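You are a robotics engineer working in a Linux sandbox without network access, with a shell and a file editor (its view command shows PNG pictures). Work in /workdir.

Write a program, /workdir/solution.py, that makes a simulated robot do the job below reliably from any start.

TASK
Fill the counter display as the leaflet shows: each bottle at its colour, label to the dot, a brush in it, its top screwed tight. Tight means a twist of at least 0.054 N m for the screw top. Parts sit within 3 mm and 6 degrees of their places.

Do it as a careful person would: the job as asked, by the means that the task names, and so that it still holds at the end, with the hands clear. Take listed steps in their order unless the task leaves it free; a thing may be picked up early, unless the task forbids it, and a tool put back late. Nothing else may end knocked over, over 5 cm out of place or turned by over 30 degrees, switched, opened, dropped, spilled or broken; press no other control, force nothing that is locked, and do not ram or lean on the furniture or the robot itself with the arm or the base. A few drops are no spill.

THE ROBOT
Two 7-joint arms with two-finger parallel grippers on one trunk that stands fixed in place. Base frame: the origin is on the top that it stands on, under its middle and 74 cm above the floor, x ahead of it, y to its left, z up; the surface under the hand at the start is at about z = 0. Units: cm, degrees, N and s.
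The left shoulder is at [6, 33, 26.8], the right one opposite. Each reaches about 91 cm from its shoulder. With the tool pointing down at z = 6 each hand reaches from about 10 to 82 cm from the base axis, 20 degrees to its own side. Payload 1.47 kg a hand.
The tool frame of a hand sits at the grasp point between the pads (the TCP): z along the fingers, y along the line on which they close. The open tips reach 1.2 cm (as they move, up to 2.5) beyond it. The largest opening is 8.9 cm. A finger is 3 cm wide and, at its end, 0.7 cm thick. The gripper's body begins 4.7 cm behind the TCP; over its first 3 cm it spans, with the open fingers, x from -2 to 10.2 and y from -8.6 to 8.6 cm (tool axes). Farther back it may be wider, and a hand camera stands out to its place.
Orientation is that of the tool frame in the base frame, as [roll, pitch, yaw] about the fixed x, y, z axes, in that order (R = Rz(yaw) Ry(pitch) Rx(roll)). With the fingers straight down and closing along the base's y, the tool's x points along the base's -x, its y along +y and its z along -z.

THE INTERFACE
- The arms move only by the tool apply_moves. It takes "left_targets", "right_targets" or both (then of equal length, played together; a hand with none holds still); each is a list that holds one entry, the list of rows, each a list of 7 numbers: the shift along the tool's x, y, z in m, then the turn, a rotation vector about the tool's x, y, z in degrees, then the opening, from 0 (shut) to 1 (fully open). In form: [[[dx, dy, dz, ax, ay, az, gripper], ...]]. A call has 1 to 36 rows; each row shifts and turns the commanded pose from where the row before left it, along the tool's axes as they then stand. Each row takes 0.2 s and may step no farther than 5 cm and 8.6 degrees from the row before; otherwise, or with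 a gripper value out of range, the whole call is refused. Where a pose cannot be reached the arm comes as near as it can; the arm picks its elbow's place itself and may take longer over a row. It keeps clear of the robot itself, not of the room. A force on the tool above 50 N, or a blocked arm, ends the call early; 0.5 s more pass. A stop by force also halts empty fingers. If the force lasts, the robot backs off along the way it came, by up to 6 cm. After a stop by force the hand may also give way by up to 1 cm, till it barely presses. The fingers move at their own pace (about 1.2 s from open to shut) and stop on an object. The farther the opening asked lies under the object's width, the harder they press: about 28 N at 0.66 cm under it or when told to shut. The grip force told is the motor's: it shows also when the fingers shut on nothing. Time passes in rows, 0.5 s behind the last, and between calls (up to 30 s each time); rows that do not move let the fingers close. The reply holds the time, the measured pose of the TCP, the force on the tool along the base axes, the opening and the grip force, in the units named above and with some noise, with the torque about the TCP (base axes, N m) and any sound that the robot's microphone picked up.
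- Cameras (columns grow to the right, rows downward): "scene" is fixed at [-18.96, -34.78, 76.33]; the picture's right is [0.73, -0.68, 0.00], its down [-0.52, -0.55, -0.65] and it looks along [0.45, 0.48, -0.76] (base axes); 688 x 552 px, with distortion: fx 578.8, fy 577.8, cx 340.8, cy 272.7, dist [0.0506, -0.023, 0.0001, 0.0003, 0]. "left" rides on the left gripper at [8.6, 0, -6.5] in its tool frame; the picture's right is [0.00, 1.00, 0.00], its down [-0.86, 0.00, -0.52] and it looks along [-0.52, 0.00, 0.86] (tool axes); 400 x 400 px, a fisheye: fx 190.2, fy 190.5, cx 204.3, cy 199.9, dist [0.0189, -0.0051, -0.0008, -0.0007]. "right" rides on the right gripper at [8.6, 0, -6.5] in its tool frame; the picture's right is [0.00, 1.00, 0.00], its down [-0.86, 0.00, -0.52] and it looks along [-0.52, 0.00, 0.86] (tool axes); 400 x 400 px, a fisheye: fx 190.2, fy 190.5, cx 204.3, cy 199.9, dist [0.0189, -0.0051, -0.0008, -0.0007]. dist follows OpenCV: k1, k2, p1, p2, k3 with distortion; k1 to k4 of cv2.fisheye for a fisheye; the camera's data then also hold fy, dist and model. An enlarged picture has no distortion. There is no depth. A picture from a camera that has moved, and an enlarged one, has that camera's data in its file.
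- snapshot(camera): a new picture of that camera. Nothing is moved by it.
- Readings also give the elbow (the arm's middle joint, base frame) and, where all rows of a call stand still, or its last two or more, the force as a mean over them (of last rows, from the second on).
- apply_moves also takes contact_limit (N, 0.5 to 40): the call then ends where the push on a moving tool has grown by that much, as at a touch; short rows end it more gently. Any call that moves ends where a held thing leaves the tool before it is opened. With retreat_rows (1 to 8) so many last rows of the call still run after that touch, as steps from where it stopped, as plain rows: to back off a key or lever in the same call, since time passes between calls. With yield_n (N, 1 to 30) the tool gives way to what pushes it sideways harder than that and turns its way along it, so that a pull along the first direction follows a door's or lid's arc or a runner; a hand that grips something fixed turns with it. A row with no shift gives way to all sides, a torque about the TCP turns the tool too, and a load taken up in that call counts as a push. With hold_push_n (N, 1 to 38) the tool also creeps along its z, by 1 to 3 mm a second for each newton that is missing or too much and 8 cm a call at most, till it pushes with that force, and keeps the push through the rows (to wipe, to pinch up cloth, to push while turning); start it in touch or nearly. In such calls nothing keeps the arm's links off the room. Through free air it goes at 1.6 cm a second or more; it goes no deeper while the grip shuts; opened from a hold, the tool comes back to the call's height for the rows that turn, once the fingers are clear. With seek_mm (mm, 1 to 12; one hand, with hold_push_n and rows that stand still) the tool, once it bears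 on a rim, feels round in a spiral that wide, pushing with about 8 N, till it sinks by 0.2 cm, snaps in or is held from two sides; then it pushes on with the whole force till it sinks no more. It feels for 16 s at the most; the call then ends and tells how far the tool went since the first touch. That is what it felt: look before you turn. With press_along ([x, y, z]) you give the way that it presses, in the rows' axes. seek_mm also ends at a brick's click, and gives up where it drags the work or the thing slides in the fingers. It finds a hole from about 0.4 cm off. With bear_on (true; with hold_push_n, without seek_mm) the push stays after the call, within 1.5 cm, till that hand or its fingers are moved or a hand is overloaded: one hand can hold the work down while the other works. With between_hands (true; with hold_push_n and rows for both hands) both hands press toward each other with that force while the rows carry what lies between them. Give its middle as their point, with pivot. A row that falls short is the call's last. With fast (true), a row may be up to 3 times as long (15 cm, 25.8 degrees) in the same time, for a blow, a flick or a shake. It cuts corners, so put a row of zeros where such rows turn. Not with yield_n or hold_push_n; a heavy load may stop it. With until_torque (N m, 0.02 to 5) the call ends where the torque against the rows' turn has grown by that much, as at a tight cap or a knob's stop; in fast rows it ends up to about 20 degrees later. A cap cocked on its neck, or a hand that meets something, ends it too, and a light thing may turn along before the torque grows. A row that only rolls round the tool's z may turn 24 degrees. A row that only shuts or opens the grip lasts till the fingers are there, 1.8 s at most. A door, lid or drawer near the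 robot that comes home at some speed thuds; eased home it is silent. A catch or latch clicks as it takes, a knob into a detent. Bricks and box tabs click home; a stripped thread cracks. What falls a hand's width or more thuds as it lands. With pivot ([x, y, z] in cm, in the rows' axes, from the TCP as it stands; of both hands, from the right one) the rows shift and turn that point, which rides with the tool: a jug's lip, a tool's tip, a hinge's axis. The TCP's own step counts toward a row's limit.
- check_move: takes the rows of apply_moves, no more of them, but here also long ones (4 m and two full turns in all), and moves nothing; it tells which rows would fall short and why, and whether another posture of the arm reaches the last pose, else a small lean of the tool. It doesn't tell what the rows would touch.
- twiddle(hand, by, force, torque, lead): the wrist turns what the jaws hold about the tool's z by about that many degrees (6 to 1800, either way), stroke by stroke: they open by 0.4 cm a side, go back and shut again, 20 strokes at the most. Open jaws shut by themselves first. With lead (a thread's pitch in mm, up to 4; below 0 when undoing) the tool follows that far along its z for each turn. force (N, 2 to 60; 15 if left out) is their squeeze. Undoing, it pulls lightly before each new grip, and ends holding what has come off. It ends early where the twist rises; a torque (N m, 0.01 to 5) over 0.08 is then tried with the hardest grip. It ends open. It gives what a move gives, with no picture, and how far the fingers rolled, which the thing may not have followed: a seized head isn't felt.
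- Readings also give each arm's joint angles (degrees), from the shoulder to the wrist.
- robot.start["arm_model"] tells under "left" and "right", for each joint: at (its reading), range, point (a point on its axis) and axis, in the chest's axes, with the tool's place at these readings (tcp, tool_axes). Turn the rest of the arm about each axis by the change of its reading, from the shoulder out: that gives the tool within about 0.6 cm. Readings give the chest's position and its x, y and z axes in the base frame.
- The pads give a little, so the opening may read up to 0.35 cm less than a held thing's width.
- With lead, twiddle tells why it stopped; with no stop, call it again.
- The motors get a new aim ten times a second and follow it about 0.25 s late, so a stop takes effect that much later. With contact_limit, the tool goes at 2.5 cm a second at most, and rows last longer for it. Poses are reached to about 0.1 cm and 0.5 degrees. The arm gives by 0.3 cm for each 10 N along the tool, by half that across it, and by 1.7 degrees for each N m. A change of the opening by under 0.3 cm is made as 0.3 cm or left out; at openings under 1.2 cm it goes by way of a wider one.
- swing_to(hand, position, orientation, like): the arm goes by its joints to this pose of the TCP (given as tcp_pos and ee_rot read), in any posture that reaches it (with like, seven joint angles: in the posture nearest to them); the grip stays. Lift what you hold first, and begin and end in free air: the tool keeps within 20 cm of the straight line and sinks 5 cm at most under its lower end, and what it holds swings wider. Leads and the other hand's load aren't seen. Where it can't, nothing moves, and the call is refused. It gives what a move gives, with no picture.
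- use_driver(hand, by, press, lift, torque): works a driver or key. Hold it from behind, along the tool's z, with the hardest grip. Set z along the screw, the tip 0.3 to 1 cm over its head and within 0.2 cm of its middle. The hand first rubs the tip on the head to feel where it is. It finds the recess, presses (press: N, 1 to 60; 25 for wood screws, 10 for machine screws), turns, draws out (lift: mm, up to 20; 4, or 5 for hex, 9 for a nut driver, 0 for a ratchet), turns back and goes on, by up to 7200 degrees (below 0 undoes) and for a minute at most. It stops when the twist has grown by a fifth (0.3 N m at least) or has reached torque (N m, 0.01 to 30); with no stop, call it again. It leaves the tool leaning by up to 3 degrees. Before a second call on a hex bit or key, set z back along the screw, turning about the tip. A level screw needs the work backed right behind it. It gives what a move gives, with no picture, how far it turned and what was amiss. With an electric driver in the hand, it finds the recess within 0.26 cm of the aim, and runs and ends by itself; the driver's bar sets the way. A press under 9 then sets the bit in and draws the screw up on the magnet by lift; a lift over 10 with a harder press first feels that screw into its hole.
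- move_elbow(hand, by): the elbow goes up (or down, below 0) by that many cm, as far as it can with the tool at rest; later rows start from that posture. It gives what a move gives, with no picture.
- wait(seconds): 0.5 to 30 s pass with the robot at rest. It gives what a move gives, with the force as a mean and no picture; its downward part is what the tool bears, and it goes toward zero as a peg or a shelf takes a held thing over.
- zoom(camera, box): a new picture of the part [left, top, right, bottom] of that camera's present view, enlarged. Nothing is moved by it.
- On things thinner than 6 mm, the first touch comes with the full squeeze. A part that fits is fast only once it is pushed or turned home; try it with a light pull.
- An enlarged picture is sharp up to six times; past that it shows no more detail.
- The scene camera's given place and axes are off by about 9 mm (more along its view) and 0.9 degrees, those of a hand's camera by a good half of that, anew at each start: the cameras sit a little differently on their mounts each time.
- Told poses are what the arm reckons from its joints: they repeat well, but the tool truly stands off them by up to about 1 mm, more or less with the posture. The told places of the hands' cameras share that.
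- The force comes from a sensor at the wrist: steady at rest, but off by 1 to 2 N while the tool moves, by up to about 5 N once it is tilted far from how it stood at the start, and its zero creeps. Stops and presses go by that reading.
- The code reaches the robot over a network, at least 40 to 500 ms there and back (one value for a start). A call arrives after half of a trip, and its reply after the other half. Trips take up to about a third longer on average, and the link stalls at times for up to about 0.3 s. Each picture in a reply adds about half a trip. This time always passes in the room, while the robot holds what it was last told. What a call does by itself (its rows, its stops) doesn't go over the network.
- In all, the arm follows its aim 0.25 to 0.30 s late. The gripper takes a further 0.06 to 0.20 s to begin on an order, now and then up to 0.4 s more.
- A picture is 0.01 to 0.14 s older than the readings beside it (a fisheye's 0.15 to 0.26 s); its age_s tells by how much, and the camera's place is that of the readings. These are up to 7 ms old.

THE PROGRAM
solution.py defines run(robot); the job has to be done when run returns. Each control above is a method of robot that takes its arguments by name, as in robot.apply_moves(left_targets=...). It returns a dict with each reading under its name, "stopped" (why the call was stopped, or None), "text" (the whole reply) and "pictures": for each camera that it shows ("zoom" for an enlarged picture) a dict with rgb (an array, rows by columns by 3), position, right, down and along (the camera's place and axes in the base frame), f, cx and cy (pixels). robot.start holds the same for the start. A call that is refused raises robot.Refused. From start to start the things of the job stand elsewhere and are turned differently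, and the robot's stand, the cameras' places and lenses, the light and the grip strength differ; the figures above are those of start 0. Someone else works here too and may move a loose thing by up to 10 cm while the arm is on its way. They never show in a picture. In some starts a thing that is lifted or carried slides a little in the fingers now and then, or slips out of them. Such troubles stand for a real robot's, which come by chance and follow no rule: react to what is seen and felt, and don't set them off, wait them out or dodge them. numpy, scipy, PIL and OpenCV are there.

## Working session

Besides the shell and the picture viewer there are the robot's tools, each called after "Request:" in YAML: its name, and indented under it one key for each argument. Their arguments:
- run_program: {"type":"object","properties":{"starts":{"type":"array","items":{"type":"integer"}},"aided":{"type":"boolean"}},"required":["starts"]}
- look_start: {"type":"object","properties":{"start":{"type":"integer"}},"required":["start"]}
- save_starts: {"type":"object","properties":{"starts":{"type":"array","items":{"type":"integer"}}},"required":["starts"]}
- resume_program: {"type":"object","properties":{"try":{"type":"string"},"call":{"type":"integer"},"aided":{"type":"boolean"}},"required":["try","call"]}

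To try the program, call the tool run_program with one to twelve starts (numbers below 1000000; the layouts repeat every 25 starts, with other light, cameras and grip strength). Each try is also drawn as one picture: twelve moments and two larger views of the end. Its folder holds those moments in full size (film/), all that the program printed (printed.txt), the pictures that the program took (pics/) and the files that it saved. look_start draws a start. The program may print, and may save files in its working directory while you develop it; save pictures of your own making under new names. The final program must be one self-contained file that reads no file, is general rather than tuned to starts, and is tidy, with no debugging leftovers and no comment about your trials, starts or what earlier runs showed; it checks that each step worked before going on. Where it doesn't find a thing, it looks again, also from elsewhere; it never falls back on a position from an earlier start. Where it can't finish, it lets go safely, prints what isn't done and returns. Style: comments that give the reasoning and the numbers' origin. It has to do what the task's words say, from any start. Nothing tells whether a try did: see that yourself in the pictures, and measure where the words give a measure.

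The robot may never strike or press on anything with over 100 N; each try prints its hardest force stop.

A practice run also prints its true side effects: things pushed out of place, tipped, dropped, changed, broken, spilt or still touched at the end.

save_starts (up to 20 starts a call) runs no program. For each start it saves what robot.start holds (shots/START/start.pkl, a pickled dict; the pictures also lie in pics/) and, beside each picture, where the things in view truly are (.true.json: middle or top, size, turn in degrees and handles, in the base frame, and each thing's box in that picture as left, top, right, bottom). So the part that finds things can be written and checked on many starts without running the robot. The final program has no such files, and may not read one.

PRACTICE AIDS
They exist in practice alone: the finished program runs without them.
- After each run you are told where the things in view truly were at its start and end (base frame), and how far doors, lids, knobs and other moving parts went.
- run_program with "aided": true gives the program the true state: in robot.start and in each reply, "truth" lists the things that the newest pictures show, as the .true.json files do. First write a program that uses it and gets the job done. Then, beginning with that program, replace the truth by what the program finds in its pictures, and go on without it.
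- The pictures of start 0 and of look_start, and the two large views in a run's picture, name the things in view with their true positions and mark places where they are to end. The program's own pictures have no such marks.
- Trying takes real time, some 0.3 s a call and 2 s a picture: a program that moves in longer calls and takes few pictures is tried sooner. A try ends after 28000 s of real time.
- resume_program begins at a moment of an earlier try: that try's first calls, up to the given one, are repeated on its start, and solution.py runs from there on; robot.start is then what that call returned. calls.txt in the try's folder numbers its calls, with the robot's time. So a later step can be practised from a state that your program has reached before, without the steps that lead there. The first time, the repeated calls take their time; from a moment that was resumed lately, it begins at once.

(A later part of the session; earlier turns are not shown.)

```bash
cd /workdir; cat src/50_room.py
```

```text
# ======================================================================================
# The room, and ways through it
# ======================================================================================

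# The robot's own fixed parts: the post with its plate, pole and head, and for each arm
# a flange, a column and the plugs behind it.
POLE = Pose((0, 0, 11), rot("y", -16.7))
FIXTURES = [(Pose((0, 0, 2)), (10, 10, 4), 5), (Pose((0, 0, 6)), (8, 8, 5), 4),
            (Pose((-2, 0, 9.3)), (18, 5.6, 3.6), 0), (POLE @ Pose((0, 0, 35)), (3.4, 3.4, 72), 1.7),
            (Pose((-20, 0, 81)), (16, 16, 12), 0)]
for _y in (-33, 33):
    FIXTURES += [(Pose((6, _y, 0.5)), (12.7, 12.7, 1.0), 6.35),
                 (Pose((6, _y, 8)), (9.4, 9.4, 16), 4.7), (Pose((-1, _y, 3)), (7, 5, 4), 1)]

# The air to leave round each part. The links get most: the robot picks its elbow's place.
FINGER_AIR, BODY_AIR, LINK_AIR, WALL_AIR = 0.1, 0.5, 2.0, 1.5
ROBOT_AIR, SURE_AIR = 1.4, 2.6  # between these, the robot stops short of its own parts
TRAVEL_AIR = 1.5    # added on the way from one place to another
SWING_AIR = 3.2     # swing_to refuses ways that pass nearer to the robot than about this
HIGHEST_THING = 12.0
# Away from its work a hand stays over the height of a bottle, as one may have been moved.
TRAVEL_FLOOR = 5.2
# The leaflet's stand and two wooden risers stand along the far side of the table.
FURNITURE_FROM, FURNITURE_HEIGHT, RISER_HEIGHT = 40.0, 28.0, 12.0


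class Furniture:
    """All the space on the far side that no picture has seen through.

    A line of sight is free as far as the table, a known thing or the top of a riser.
    """

    def __init__(self):
        self.corner = vec(FURNITURE_FROM - 12, -110, 0.5)
        self.cells = self.corner + grid(*map(np.arange, (62, 221, FURNITURE_HEIGHT + 12)))
        self.unseen = ((self.cells[..., 0] >= FURNITURE_FROM)
                       & (self.cells[..., 2] < FURNITURE_HEIGHT))
        self.carve([], [])

    def carve(self, pictures, things):
        for picture in pictures:
            camera = picture.camera
            depth = cv2.erode(picture.bare, np.ones((2, 2))) * 1000
            for pose, size, _ in (box for thing in things for box in thing.boxes()):
                corners = pose.at(box_corners(vec(*size) + 1.4))
                if pose.p[0] > FURNITURE_FROM - 15 and camera.local(corners)[:, 2].min() > 3:
                    cover = np.zeros_like(depth)
                    cv2.fillConvexPoly(cover, cv2.convexHull(np.int32(picture.project(corners))),
                                       norm(pose.p - camera.p) + max(size) / 2 + 1)
                    depth = np.maximum(depth, cover)
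            cells = self.cells[self.unseen]
            hidden = picture.sample(cv2.erode(depth, np.ones((2, 2))), cells) < norm(cells - camera.p)
            over_wood = (cells[:, 2] > RISER_HEIGHT + 1) & (picture.sample(picture.wood, cells) > 0.9)
            self.unseen[self.unseen] = hidden & ~over_wood
        # Small clouds in the air are only where the hands stood in the way of each view.
        parts, _ = ndimage.label(ndimage.binary_opening(self.unseen, np.ones((2, 2, 1))))
        filled = (parts > 0) & (np.bincount(parts.ravel())[parts] > 1000)
        self.field = ndimage.distance_transform_edt(~filled) - 0.8

    def distance(self, points):
        cells = np.moveaxis(points - self.corner, -1, 0)
        return ndimage.map_coordinates(self.field, cells, order=1, mode="nearest")


class Room:
    """What is known to be in the hands' way."""

    def __init__(self, hands):
        self.hands, self.things = hands, []
        # Nothing is assumed about the room beyond the part of the top that was seen.
        self.sides = [-52.0, 52.0]
        self.furniture = Furniture()

    def all(self, kind):
        return [thing for thing in self.things if thing.kind == kind]

    def shift(self, thing, pose):
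        """Note a thing's new pose; what sits in it goes along."""
        for rider in self.things:
            if rider.base is thing:
                rider.pose = pose @ thing.pose.inverse() @ rider.pose
        thing.pose = pose

    def other(self, hand):
        return next(other for other in self.hands if other is not hand)

    def parking(self, hand, work):
        """A posture out of the other hand's way: the arm stands up over its base.

        The shoulder is broad, so it turns its narrow side to work that is close by.
        """
        to_work = hand.arm.mirror @ (work - hand.arm.shoulder)
        posture = vec(0, -25, 0, 55, 0, 35, 0)
        parked = np.abs(hand.posture - posture)[1:].max() < 20
        posture[0] = hand.posture[0] if parked else np.clip(hand.posture[0], -90, 90)
        if norm(to_work[:2]) < 28:
            narrow = np.clip(heading(to_work), -170, 170)
            if not parked or abs(narrow - posture[0]) > 12:
                posture[0] = narrow
        return hand.posture if parked and posture[0] == hand.posture[0] else posture

    def distance(self, points, solids, floor):
        """From points to a floor, the walls, the furniture and the given solids."""
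        x, y, z = np.moveaxis(points, -1, 0)
        d = np.minimum(z - floor, np.minimum(y - self.sides[0], self.sides[1] - y) - WALL_AIR)
        d = np.minimum(d, self.furniture.distance(points))
        if not self.things:     # before the table is mapped, things may stand anywhere
            d = np.minimum(d, z - HIGHEST_THING)
        low = z < HIGHEST_THING + 10
        if solids is not None and low.any():
            d[low] = np.minimum(d[low], solids.distance(points[low]))
        return d


class Obstacles:
    """The room as one arm meets it, with the other arm in a given posture."""

    fixtures = Solids(FIXTURES)

    def __init__(self, room, hand, other_posture, skip=()):
        self.room, self.hand, self.arm = room, hand, hand.arm
        self.floor, self.robot_air = 0.0, ROBOT_AIR
        boxes = [box for thing in room.things if thing not in skip and thing is not hand.load
                 for box in thing.boxes()]
        self.solids = Solids(boxes) if boxes else None
        other = room.other(hand)
        tcp, R, links = other.arm.forward(other_posture[None])
        balls = hand_balls(FULL_OPENING)[FINGER_BALLS // 2 - 5:]
        self.other = (np.vstack([links[0], Pose(tcp[0], R[0]).at(balls[:, :3])]),
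                      np.concatenate([BALLS[:, 3], balls[:, 3] + 2.0]))

    def widened(self, robot_air, floor=0.0):
        wider = copy.copy(self)
        wider.floor, wider.robot_air = floor, robot_air
        return wider

    def for_swings(self, more_air=0.0):
        return self.widened(SWING_AIR + more_air, TRAVEL_FLOOR)

    @staticmethod
    def between(points, radii, others, other_radii):
        square = (np.sum(points ** 2, axis=-1)[..., None] - 2 * points @ others.swapaxes(-1, -2)
                  + np.sum(others ** 2, axis=-1)[..., None, :])
        return (np.sqrt(np.abs(square)) - radii[:, None] - other_radii).min(axis=(-1, -2))

    def airs_of(self, points, radii, air):
        """For each set of balls, the spare air in the room and the distance to the robot."""
        return ((self.room.distance(points, self.solids, self.floor) - radii - air).min(axis=-1),
                np.minimum((self.fixtures.distance(points) - radii).min(axis=-1) + 0.4,
                           self.between(points, radii, *self.other)))

    def hand_airs(self, tcp, R, balls):
        points = tcp[:, None] + balls[:, :3] @ R.swapaxes(1, 2)
        air = np.full(len(balls), BODY_AIR)
        air[:FINGER_BALLS] = FINGER_AIR
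        return (*self.airs_of(points, balls[:, 3], air), points)

    def arm_airs(self, q, balls):
        tcp, R, links = self.arm.forward(q)
        *airs, points = self.hand_airs(tcp, R, balls)
        moving = BALL_LINK >= 3
        room, robot = np.minimum(airs, self.airs_of(links[:, moving], BALLS[moving, 3], LINK_AIR))
        ends = [(points, balls[:, 3], 4), (links[:, BALL_LINK == 6], BALLS[BALL_LINK == 6, 3], 3),
                (links[:, BALL_LINK == 5], BALLS[BALL_LINK == 5, 3], 1)]
        for middles, radii, last_link in ends:
            inner = BALL_LINK <= last_link
            robot = np.minimum(robot, self.between(middles, radii, links[:, inner], BALLS[inner, 3]))
        return room, robot

    def arm_spare(self, q, balls):
        """The spare air in each posture; below zero, something is too close."""
        room, robot = self.arm_airs(q, balls)
        return np.minimum(room, 2 * (robot - self.robot_air))

    def sees(self, posture, camera, target):
        """Whether the line of sight passes everything, this arm included."""
        line = np.linspace(target + UP * 0.5, camera, 40)[:-8]
        width = np.full(len(line), 0.4)
        links = self.arm.forward(posture[None])[2][0]
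        blocks = [self.fixtures.distance(line).min() - 0.4, self.between(line, width, *self.other),
                  self.between(line, width, links, BALLS[:, 3])]
        if self.solids is not None:
            blocks.append(self.solids.distance(line).min() - 0.4)
        return min(blocks) > 0

    def dots_in_sight(self, display, tool, balls):
        """How many of the display's dots the hand's camera would see well from a pose."""
        camera = Pose(tool.at(CAMERA_PLACE), tool.R @ CAMERA_AXES)
        dots = display.at(DOTS)
        ways = unit(dots - camera.p)
        dots = dots[(ways @ camera.R[:, 2] > 0.62) & (ways[:, 2] < -0.5)]
        if not len(dots):
            return 0
        ends = dots[:, None] + circle(DOT_RADIUS + 0.15, 0.1, 6)
        lines = np.linspace(ends, camera.p, 40, axis=2)[:, :, 1:-7].reshape(len(dots), -1, 3)
        past_hand = self.between(lines, np.full(lines.shape[1], 0.1), tool.at(balls[:, :3]),
                                 balls[:, 3])
        return int(np.sum((past_hand > 0) & (self.solids.distance(lines).min(axis=1) > 0)))

    def way_out(self, posture, balls, more_air=0.0):
        """The nearest posture, in a straight line from this one, that has room for a swing."""
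        wider = self.for_swings(more_air)
        if wider.arm_spare(posture[None], balls)[0] >= 0:
            return posture
        start = self.arm.pose(posture)
        least = min(0.0, self.arm_spare(posture[None], balls)[0] - 0.05)
        ways = vec(UP, *[unit(level(yaw) + UP * rise)
                         for rise in (1, 0) for yaw in range(0, 360, 30)])
        q = np.tile(posture, (len(ways), 1))
        for distance in range(2, 21, 2):
            reached = self.arm.follow(q, Pose(start.p + distance * ways, start.R))
            fine = (self.arm.slack(reached) > 1) & (np.abs(reached - q).max(axis=1) < 20)
            q, ways = reached[fine], ways[fine]
            fine = self.arm_spare(q, balls) >= least if len(q) else []
            q, ways = q[fine], ways[fine]
            if not len(q):
                return None
            spare = wider.arm_spare(q, balls)
            if spare.max() >= 0:
                return q[spare.argmax()]
        return None

    def postures(self, poses, balls, count=1):
        """The best postures that lead straight through the poses, as (cost, first, last)."""
        path = along_path(poses, 3.0, 20.0)
        room, robot, _ = self.hand_airs(np.array([pose.p for pose in path]),
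                                        np.array([pose.R for pose in path]), balls)
        if room.min() < 0 or robot.min() < ROBOT_AIR:
            return []
        first = self.arm.inverse(poses[0])
        first = first[self.arm.slack(first) > 3]
        # An upright elbow (third and fifth joint near zero) keeps the arm over the things
        # and clear of the post; a straight wrist or arm makes the joints race, and a wrist
        # that is bent backward has a long way back.
        cost = (np.abs(first[:, [2, 4]]).sum(axis=1) / 120 + np.abs(first[:, 0]) / 400
                + np.maximum(np.abs(first[:, 2]) - 55, 0) / 40
                + np.abs(first - self.hand.posture).max(axis=1) / 500
                + np.clip(25 - first[:, 5], 0, 25) / 10
                + np.maximum(50 - first[:, 3], 0) / 10)
        for failed in self.hand.failed_postures:
            distance, turned = self.arm.pose(failed).gap(poses[0])
            cost += (5 * np.maximum(1 - np.abs(first - failed).max(axis=1) / 40, 0)
                     + (distance < HOVER + 1 and turned < 10))
        alive, q = np.arange(len(first)), first
        least = np.tile(vec(1.5, SWING_AIR + 0.5), (len(first), 1))
        for pose in path:
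            if not len(alive):
                return []
            reached = self.arm.follow(q, pose)
            fine = (self.arm.slack(reached) > 2) & (np.abs(reached - q).max(axis=1) < 30)
            alive, q = alive[fine], reached[fine]
            if len(alive):
                least[alive] = np.minimum(least[alive], np.transpose(self.arm_airs(q, balls)))
                cost[alive] += np.maximum(10 - self.arm.slack(q), 0) / (10 * len(path))
                fine = np.all(least[alive] >= (0, ROBOT_AIR), axis=1)
                alive, q = alive[fine], q[fine]
        cost = (cost[alive] + (vec(1.5, SWING_AIR + 0.5) - least[alive]) @ (0.8, 1.0)
                + 3 * np.maximum(SURE_AIR - least[alive, 1], 0))
        best = ((cost[i], first[alive[i]], q[i]) for i in np.argsort(cost)[:count + 1])
        return list(itertools.islice((ends for ends in best if all(
            self.way_out(end, balls) is not None for end in ends[1:len(poses) + 1])), count))

    def free_roll(self, posture, way):
        """How many degrees the tool can roll about a top, one way (1) or the other (-1)."""
        start, q = self.arm.pose(posture), [posture]
        for angle in range(15, 346, 15):
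            reached = self.arm.follow(q[-1][None], start @ upright((0, 0, 0), way * angle))[0]
            if self.arm.slack(reached) < 1.5 or np.abs(reached - q[-1]).max() > 25:
                break
            q.append(reached)
        spare = self.widened(SURE_AIR).arm_spare(np.array(q), hand_balls(TOP_WIDTH + LET_GO["top"]))
        return 15 * (np.argmin(np.append(spare >= min(0, spare[0] - 0.05), False)) - 1)

    def route(self, goal, balls, keep_up, seed):
        """Postures that lead from the present one to the goal by straight joint moves.

        keep_up is a direction in the tool frame that has to stay about upright.
        """
        start = self.hand.posture
        ends = np.array([start, goal])
        end_places, end_axes, _ = self.arm.forward(ends)
        end_spares = self.arm_spare(ends, balls) - 0.1
        # The wrist can't change over to its other side (the sixth joint's sign) without a lean.
        lean = 0.9 if start[5] * goal[5] > 0 and seed < 2 else 0.35
        if keep_up is not None:
            lean = min(lean, (end_axes @ keep_up)[:, 2].min() - 0.05)

        def is_free(a, b):
            q = np.linspace(a, b, int(np.abs(b - a)[:6].max() / 2 + abs(b - a)[6] / 6) + 3)
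            tcp, R, _ = self.arm.forward(q)
            if keep_up is not None and (R @ keep_up)[:, 2].min() < lean:
                return False
            # Near either end the way can't be roomier than that end itself.
            need = (end_spares + 0.1 * norm(tcp[:, None] - end_places)).min(axis=1)
            need = np.minimum(need, TRAVEL_AIR if seed < 2 else 0.3)
            return all((self.arm_spare(q[part], balls) >= need[part]).all()
                       for part in (np.s_[::5], np.s_[:]))

        def lifted(q, by):
            pose = self.arm.pose(q).shifted(by)
            if keep_up is not None and lean > 0.5:
                now = pose.R @ keep_up
                pose.R = turn(np.degrees(np.cross(now, UP))) @ pose.R
            return self.arm.follow(q[None], pose, 8)[0]

        if is_free(start, goal):
            return [goal]
        # Two trees grow from the ends, first just upward and then ever more at random.
        random = np.random.default_rng(seed)
        trees = [[[start]], [[goal]]]
        for attempt in range(400):
            side = attempt % 2
            if attempt < 8:
                via = lifted(ends[side], UP * (5, 10, 16, 24)[attempt // 2])
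            else:
                spread = min(attempt / 2, 50)
                via = start + random.uniform(-0.1, 1.1) * (goal - start)
                via = lifted(via + random.normal(0, spread, 7), UP * random.uniform(0, 15))
            if self.arm.slack(via) < 3 or self.arm_spare(via[None], balls)[0] < 0:
                continue
            links = [next((branch for branch in sorted(tree, key=lambda b: (
                len(b) * 40 + norm(b[-1] - via)))[:3] if is_free(branch[-1], via)), None)
                for tree in trees]
            if all(links):
                way = links[0] + [via] + links[1][::-1]
                for i in range(len(way) - 2, 0, -1):
                    if is_free(way[i - 1], way[i + 1]):
                        del way[i]
                return way[1:]
            for tree, branch in zip(trees, links):
                if branch:
                    tree.append(branch + [via])
        return None


def ranked(options, solve, usual=0.5):
    """Solutions in the order of their whole cost, solving no more options than needed.

    options are (cost, option); solve(option) gives None or (further cost, solution). An
    option that is still unsolved is taken to have the usual further cost.
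    """
    solved = []
    for index, (cost, option) in enumerate(sorted(options, key=lambda pair: pair[0])[:1500]):
        while solved and solved[0][0] < cost + usual:
            yield heapq.heappop(solved)[2]
        answer = solve(option)
        if answer is not None:
            heapq.heappush(solved, (cost + answer[0], index, answer[1]))
    yield from (solution for _, _, solution in sorted(solved))


class Mover:
    """Takes a hand to a posture, after the other arm has got out of the way."""

    def __init__(self, room):
        self.room, self.working = room, None

    def obstacles(self, hand, work=None, skip=()):
        """With the other arm as it stands, or as it will be parked for work at this place."""
        other = self.room.other(hand)
        posture = other.posture if work is None else self.room.parking(other, work)
        return Obstacles(self.room, hand, posture, skip)

    @staticmethod
    def balls(hand):
        balls = hand_balls(hand.asked if hand.load is None else hand.opening)
        if hand.load is None:
            return balls
        load = vec(*LOAD_BALLS[hand.load.kind])
        return np.vstack([balls, np.c_[hand.hold.at(load[:, :3]), load[:, 3]]])

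    def travel(self, hand, goal, pose=None):
        """Swing to a posture; out of a cramped place and into one, go in a straight line."""
        obstacles, balls = self.obstacles(hand), self.balls(hand)
        pose = pose or hand.arm.pose(goal)
        is_open_bottle = hand.load is not None and hand.load.kind == "bottle"
        for attempt in range(4):
            more_air = (0.0, 1.5, 0.0, 3.0)[attempt]
            out, entry = (obstacles.way_out(q, balls, more_air) for q in (hand.posture, goal))
            if out is not None and np.any(out != hand.posture):
                by = hand.arm.pose(out).p - hand.arm.pose(hand.posture).p
                hand.move(hand.aim.shifted(by), rest=0)
            way = obstacles.for_swings(more_air).route(
                goal if entry is None else entry, balls,
                hand.hold.R[:, 2] if is_open_bottle else None, attempt)
            try:
                for posture in self.short_swings(hand, way or []):
                    hand.swing(posture, pose if np.all(posture == goal) else None)
            except Refusal:
                continue
            if way is not None:
                if np.any(way[-1] != goal):
                    hand.move(pose, rest=0)
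                return
        hand.failed_postures.append(goal)
        raise Trouble(f"there is no free way for the {hand.side} arm")

    @staticmethod
    def short_swings(hand, way):
        """The way in swings so short that the robot takes them instead of finding its own."""
        for a, b in zip([hand.posture] + way, way):
            for count in itertools.count(1):
                q = np.linspace(a, b, 4 * count + 1)
                tcp = hand.arm.forward(q)[0]
                bulge = tcp[2::4] - (tcp[:-1:4] + tcp[4::4]) / 2
                if norm(bulge).max() < 8 and bulge[:, 2].min() > -2:
                    break
            yield from (*q[4:-1:4], b)

    def park(self, hand, work):
        posture = self.room.parking(hand, work)
        if np.abs(posture - hand.posture).max() < 1:
            return None
        q = np.linspace(np.append(hand.posture[0], posture[1:]), posture, 12)
        if self.obstacles(hand).for_swings().arm_spare(q, self.balls(hand)).min() >= 0:
            with contextlib.suppress(Trouble):
                return self.travel(hand, posture)
        self.stand_back(self.room.other(hand))
        return self.travel(hand, posture)

    def stand_back(self, hand):
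        """Take a hand to its own side, so that the other shoulder has room to turn."""
        obstacles = self.obstacles(hand)
        for yaw in (0, 45, -45, 90, -90, 180):
            pose = Pose((32, 0.6 * hand.arm.shoulder[1], 26), rot("z", yaw) @ hand.aim.R)
            for _, posture, _ in obstacles.postures([pose], self.balls(hand)):
                return self.travel(hand, posture, pose)
        return None

    def go(self, hand, posture, pose, work):
        self.park(self.room.other(hand), work)
        self.working = hand
        self.travel(hand, posture, pose)

    def cost_of(self, hand):
        """Changing hands takes time."""
        return 0.0 if hand is self.working else 0.8
```

```bash
cd /workdir; cat src/60_display.py src/65_map.py src/66_close.py
```

```text
# ======================================================================================
# Finding the display, and learning from its dots how the cameras sit
# ======================================================================================

def search_display(picture, near, reach, yaws):
    """The display's rough pose: a dark slab with a row of bright dots along one side."""
    points = patch(near, reach + 20, 0.3, DISPLAY_TOP)
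    bright = np.minimum(np.exp(picture.logs.max(axis=2) - picture.table[1]), 1.0)
    pixels = picture.project(points)
    bright = np.where(picture.inside(pixels), picture.read(bright, pixels), 0.5)
    bare = picture.read(picture.bare, pixels)
    kernel = patch((0, 0), 20, 0.3, 0)

    def scores(yaw):
        local = kernel @ rot("z", yaw)
        slab = within(local, (0, 3.3), (15.7, 4.7))
        round_it = within(local, (0, 3.3), (18, 7)) & ~within(local, (0, 3.3), (16.5, 5.5))
        to_dot = np.hypot(local[..., 0] % 5 - 2.5, local[..., 1])
        between = slab & (np.abs(local[..., 1]) < 1.4) & (to_dot > 1.3)
        dots = slab & (to_dot < DOT_RADIUS) & (np.abs(local[..., 0]) < 15)
        # Bare table inside the slab counts heavily: the dots alone also fit a pitch further on.
        return (correlate(bright, contrast(dots, between))
                + correlate(bare, 0.5 * round_it / round_it.sum() - 1.5 * slab / slab.sum()))

    score, pose = best_place(points, scores, yaws, near, reach)
    return pose if score > 0.5 else None


def measure_dots(picture, display, reach):
    """The middles of the dots that are wholly in view, by their white rings."""
    radius = norm(patch((0, 0), 1.25, 0.05, 0))
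    weights = contrast((radius > 0.7) & (radius < DOT_RADIUS), (radius > 1.0) & (radius < 1.25))
    found = {}
    for k, guess in enumerate(display.at(DOTS)):
        if not picture.inside(picture.project(guess), 5):
            continue
        points = patch(guess, reach + 1.3, 0.05, DISPLAY_TOP)
        score = correlate(picture.sample(picture.white, points), weights)
        _, rough = best_place(points, lambda _: score, [0], guess, reach)
        dot, fitting, growth = fit_outline([(picture, picture.white)],
                                           circle(DOT_RADIUS, DISPLAY_TOP, 48), rough, 2,
                                           (0.25, 0.12, 0.06))
        if fitting > 0.85 and abs(growth) < 0.1:
            found[k] = dot.raised(DISPLAY_TOP).p
    return found


def display_from_dots(dots, display):
    """The pose that puts the dots where they were seen; few dots change the yaw little."""
    model, seen = DOTS[list(dots)], np.array(list(dots.values()))
    along = (model - model.mean(axis=0))[:, 0] @ (seen - seen.mean(axis=0))
    yaw = heading(along + 30 * display.R[:, 0])
    return upright((seen - model @ rot("z", yaw).T).mean(axis=0) * (1, 1, 0), yaw)


def calibrate(mount, sightings, display):
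    """Set the camera's mount so that the dots stand still from view to view.

    sightings are a picture, a dot's number and the pixel at which that dot is seen. Gives
    the display's pose and the miss that is left, in cm.
    """
    def misses(x):
        mount.place, mount.twist = CAMERA_PLACE + x[:3], x[3:6]
        dots = upright((x[6], x[7], 0), x[8]).at(DOTS)
        out = [(picture.project(dots[k]) - pixel) / picture.focal
               * picture.camera.local(dots[k])[2] for picture, k, pixel in sightings]
        return np.concatenate(out + [0.01 * x[:6]])    # the told mount is a weak hint

    fit = least_squares(misses, [0] * 6 + [*display.p[:2], display.yaw], loss="soft_l1",
                        f_scale=0.05, x_scale=1.0, diff_step=None)
    left = np.sqrt(np.mean(misses(fit.x)[:-6] ** 2))
    return upright((fit.x[6], fit.x[7], 0), fit.x[8]), float(left)


# ======================================================================================
# A map of the table from many whole pictures
# ======================================================================================

class TableMap:
    """Where something stands: a place that looks bare from a few sides is empty."""

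    PITCH = 0.33

    def __init__(self, pictures, xs=(-12, 56), ys=(-95, 95)):
        self.points = grid(np.arange(*xs, self.PITCH), np.arange(*ys, self.PITCH), [0])[:, :, 0]
        # Lying tops show at the lower level, and white bottles best at the upper one.
        self.sharp, self.low = self.level(pictures, 1.0)
        _, self.high = self.level(pictures, 2.4)

    def level(self, pictures, z):
        """The least that any view shows, and the mean of the three tenths that show least."""
        views = np.full((len(pictures) + 1,) + self.points.shape[:2], np.nan, np.float32)
        for view, picture in zip(views, pictures):
            v = picture.camera.local(self.points + UP * z)
            seen = (v[..., 2] > 0.52 * norm(v)) & (norm(v) < 62)
            view[seen] = picture.read(picture.apart, picture.pixels(v[seen]))
        count = np.maximum(np.isfinite(views).sum(axis=0) * 3 // 10, 1)
        sums = np.cumsum(np.sort(np.nan_to_num(views, nan=1.0), axis=0), axis=0)
        return sums[0], np.take_along_axis(sums, count[None] - 1, axis=0)[0] / count

    def explained(self, things, margin):
        """The cells that belong to the robot or to one of these things."""
        solids = Solids(FIXTURES + [box for thing in things for box in thing.boxes()])
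        return np.array([np.minimum(solids.distance(row + UP), solids.distance(row + 3 * UP))
                         for row in self.points]) < margin

    def find_block(self, kind, things, near=None, reach=None):
        """The pose of the rack or of the card's rest, by its footprint; or None."""
        half = vec(*SHAPES[kind][0][1][:2]) / 2
        # Less one, so that the space beyond the map counts as filled.
        unexplained = np.minimum(1.5 * self.sharp, 1) * ~self.explained(things, 0.6) - 1
        kernel = patch((0, 0), half[0] + 3.5, self.PITCH, 0)

        def scores(yaw):
            local = kernel @ rot("z", yaw)
            rim = within(local, 0, half + 1.7) & ~within(local, 0, half + 0.3)
            return correlate(unexplained, contrast(within(local, 0, half), rim))

        score, pose = best_place(self.points, scores, range(-180, 0, 2), near, reach)
        dbg("block", kind, score, pose.p, pose.yaw)  # DBG
        return pose if score > 0.62 else None

    def spots(self, things):
        """Scores and places of small things that aren't among these, the likeliest first."""
        there = np.maximum(self.low, self.high) * ~self.explained(things, 0.7)
        radius = norm(patch((0, 0), 3.4, self.PITCH, 0))
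        score = correlate(there - 1, contrast(radius < 0.95, (radius > 2.4) & (radius < 3.4)))
        # The table's edges and the furniture are no small things.
        disc = np.uint8(radius < 3.4)
        broad = cv2.morphologyEx(np.uint8(there > 0.5), cv2.MORPH_OPEN, disc, borderValue=1)
        score *= 1 - 0.7 * cv2.dilate(broad, np.ones((9, 9)))
        peaks = (score == ndimage.maximum_filter(score, 9)) & (score > 0.12)
        return sorted(zip(score[peaks], self.points[peaks]), key=lambda spot: -spot[0])


# ======================================================================================
# Small things in enlarged pictures: what they are, where, and which way round
# ======================================================================================

def cylinder(radius, bottom, top):
    return np.vstack([circle(radius, bottom), circle(radius, top)])


# The convex part of each thing that stands out (of a bottle, the polish in its glass),
# and the faint parts that tell its ends apart.
CORES = {"bottle": box_corners((2.44, 2.44, 3.06)) + (0, 0, 1.83),
         "top": cylinder(TOP_WIDTH / 2, 0, TOP_LENGTH),
         "brush": cylinder(HEAD_WIDTH / 2, BRUSH_LENGTH - 1, BRUSH_LENGTH),
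         "card": box_corners((CARD_LENGTH, CARD_THICKNESS, 9.8)) + (0, 0, 6.1)}
STEMS = {"bottle": cylinder(0.65, 3.7, BOTTLE_HEIGHT), "brush": cylinder(0.17, 0, 4.2)}

# How a thing can rest with its core over the origin, and the yaws that look different.
LYING = {"bottle": Pose((-1.83, 0, BOTTLE_WIDTH / 2), rot("y", 90)),
         "top": Pose((-TOP_LENGTH / 2, 0, TOP_WIDTH / 2), rot("y", 90)),
         "brush": Pose((-4.7, 0, 0.15), rot("y", 84))}
ON_EDGE = Pose((-1.83, 0, BOTTLE_DIAGONAL / 2), rot("y", 90) @ rot("z", 45))
STANCES = [("bottle", Pose(), range(0, 90, 10)), ("bottle", LYING["bottle"], range(0, 360, 10)),
           ("bottle", ON_EDGE, range(0, 360, 10)), ("brush", LYING["brush"], range(0, 360, 6)),
           ("top", Pose(), [0]), ("top", LYING["top"], range(0, 180, 10))]


def plain_part(thing):
    """The core's points that can be relied on: a bottle's glass sides mirror the table."""
    points = CORES[thing.kind]
    if thing.kind == "bottle":
        heights = thing.pose.at(points)[:, 2]
        return points[heights > heights.mean() - 0.3]
    return points


def match_shape(views, thing, turns, reach):
    """The score and pose, near a thing's own, at which its silhouettes fit the views best."""
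    pitch, half = 0.1, 60
    middle = thing.pose.at(plain_part(thing).mean(axis=0))
    points = patch(middle, reach + 6, pitch, middle[2])
    shown = [np.where(picture.inside(picture.project(points)), picture.sample(image, points), 0.3)
             for picture, image in views]
    stem = [STEMS[thing.kind]] if thing.kind in STEMS and thing.base is None else []
    stance = thing.pose.shifted(-middle * (1, 1, 0))

    def shadow(parts, pose, eye):
        mask = np.zeros((2 * half + 1,) * 2, np.float32)
        for part in parts:
            rays = pose.at(part) - eye
            on_plane = eye + rays * (middle[2] - eye[2]) / rays[:, 2:]
            cells = (on_plane - middle)[:, 1::-1] / pitch + half
            cv2.fillConvexPoly(mask, cv2.convexHull(np.int32(cells * 8)), 1, shift=3)
        return mask

    def scores(yaw):
        pose, total = upright(middle * (1, 1, 0), yaw) @ stance, 0.0
        for (picture, _), image in zip(views, shown):
            plain = shadow([plain_part(thing)] + stem, pose, picture.camera.p)
            whole = shadow([CORES[thing.kind]] + stem, pose, picture.camera.p)
            rim = cv2.dilate(whole, np.ones((3, 3)), iterations=4) - whole
            total = total + correlate(image, contrast(plain + whole, rim)) / len(views)
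        return total

    score, place = best_place(points, scores, turns, middle, reach)
    return score, place @ stance


def locate(pictures, thing, turns=(-10, 0, 10), reach=1.0):
    """A small thing's pose near its supposed one, and how well that fits, from 0 to 1."""
    views = [(picture, picture.tinted) for picture in pictures]
    if thing.base is not None:      # a brush's head, against the wood of the rack
        wood = thing.pose.at(circle(1.6, RACK_TOP - thing.pose.p[2]))
        views = [(p, p.unlike(np.median(p.sample(p.tint, wood), axis=0))) for p in pictures]
    is_round = thing.kind != "bottle" and abs(thing.pose.R[2, 2]) > 0.9
    score, pose = match_shape(views, thing, [0] if is_round else turns, reach)
    pose, fitting, growth = fit_outline(views, plain_part(thing), pose, 2 if is_round else 3,
                                        far_only=thing.kind == "bottle")
    return (score + fitting * (abs(growth) < 0.12)) / 2, pose


def locate_card(picture, card):
    pale = np.minimum(picture.tinted, np.exp(picture.logs.min(axis=2) - picture.table[1]))
    pose, fitting, _ = fit_outline([(picture, pale)], CORES["card"], card.pose,
                                   reaches=(1.0, 0.6, 0.3, 0.2, 0.12))
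    return fitting, pose


def is_toppled(thing):
    return thing.kind != "top" and not thing.pose.is_upright


def recognise(pictures, near, reach):
    """How well the likeliest small thing about here fits, and that thing."""
    found = []
    for kind, stance, yaws in STANCES:
        score, pose = locate(pictures, Thing(kind, stance.shifted(near * (1, 1, 0))), yaws, reach)
        found.append((score, Thing(kind, pose)))
    dbg("recognise", near, np.array([score for score, _ in found]))  # DBG
    # From above, a standing bottle looks much like a lying one, which is far less likely.
    return max(found, key=lambda pair: pair[0] - 0.08 * is_toppled(pair[1]))


def inked(picture, face):
    """How much fine dark print a face bears: 1 or more on a label, under 0.4 on glass."""
    steps = np.linspace(-0.78, 0.78, 48)
    bright = picture.sample(picture.logs, face.at(grid(steps, steps, [0])[:, :, 0])).mean(axis=2)
    lines = cv2.morphologyEx(cv2.blur(bright, (1, 5)), cv2.MORPH_BLACKHAT, np.ones((1, 17)))
    return float(lines.mean()) / 0.06


def hollow(picture, face):
    """How much darker a bore is than its rim: 1 or more at a top's open end."""
    bore, rim = (picture.sample(picture.logs, face.at(circle(radius, 0))).mean(axis=1)
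                 for radius in (0.45, 0.78))
    return float(np.median(rim - bore)) / 0.22


END_FOR_END = Pose((0, 0, TOP_LENGTH), rot("y", 180))

# The turns that leave a thing's shape as it is, the face (z outward) that tells them apart,
# and the measure of what marks that face.
MARKS = {"bottle": ([upright((0, 0, 0), 90 * k) for k in range(4)],
                    Pose((0, -BOTTLE_WIDTH / 2, 2.15), rot("x", 90)), inked),
         "top": ([Pose(), END_FOR_END], Pose((0, 0, 0), rot("x", 180)), hollow)}


def faces(thing):
    turns, face, _ = MARKS[thing.kind]
    return [thing.pose @ turned @ face for turned in turns]


def read_marks(picture, thing):
    """Note what a picture shows of a thing's faces. Tells if that turned the thing's frame."""
    if thing.kind not in MARKS:
        return False
    turns, _, measure = MARKS[thing.kind]
    # A top's rim is so narrow that its place has to be taken from this very picture.
    seen = Thing("top", locate([picture], thing)[1]) if thing.kind == "top" else thing
    for k, face in enumerate(faces(seen)):
        if unit(picture.camera.p - face.p) @ face.R[:, 2] > 0.33:
            thing.marks[k] = np.fmax(thing.marks[k], measure(picture, face))
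    best = int(np.nan_to_num(thing.marks, nan=0.5).argmax())
    thing.pose, thing.marks = thing.pose @ turns[best], np.roll(thing.marks, -best)
    return best != 0


def colour_at(picture, points):
    """A colour as its way from grey, at most 1 long and free of the picture's own cast."""
    tint = np.median(picture.sample(picture.tint, points), axis=0) - picture.table[0] + TABLE_TINT
    away = (tint - GREY_TINT) * (1.15, 1.0)
    return away / (norm(away) + 0.3)


def polish_colour(picture, bottle):
    if not bottle.pose.is_upright:  # near its foot, where no label covers the polish
        return colour_at(picture, bottle.pose.at((0, 0, 0.75)) + circle(0.25, 1.2))
    upper = bottle.pose.at(plain_part(bottle))
    return colour_at(picture, upper.mean(axis=0) + circle(0.98, 0))
```

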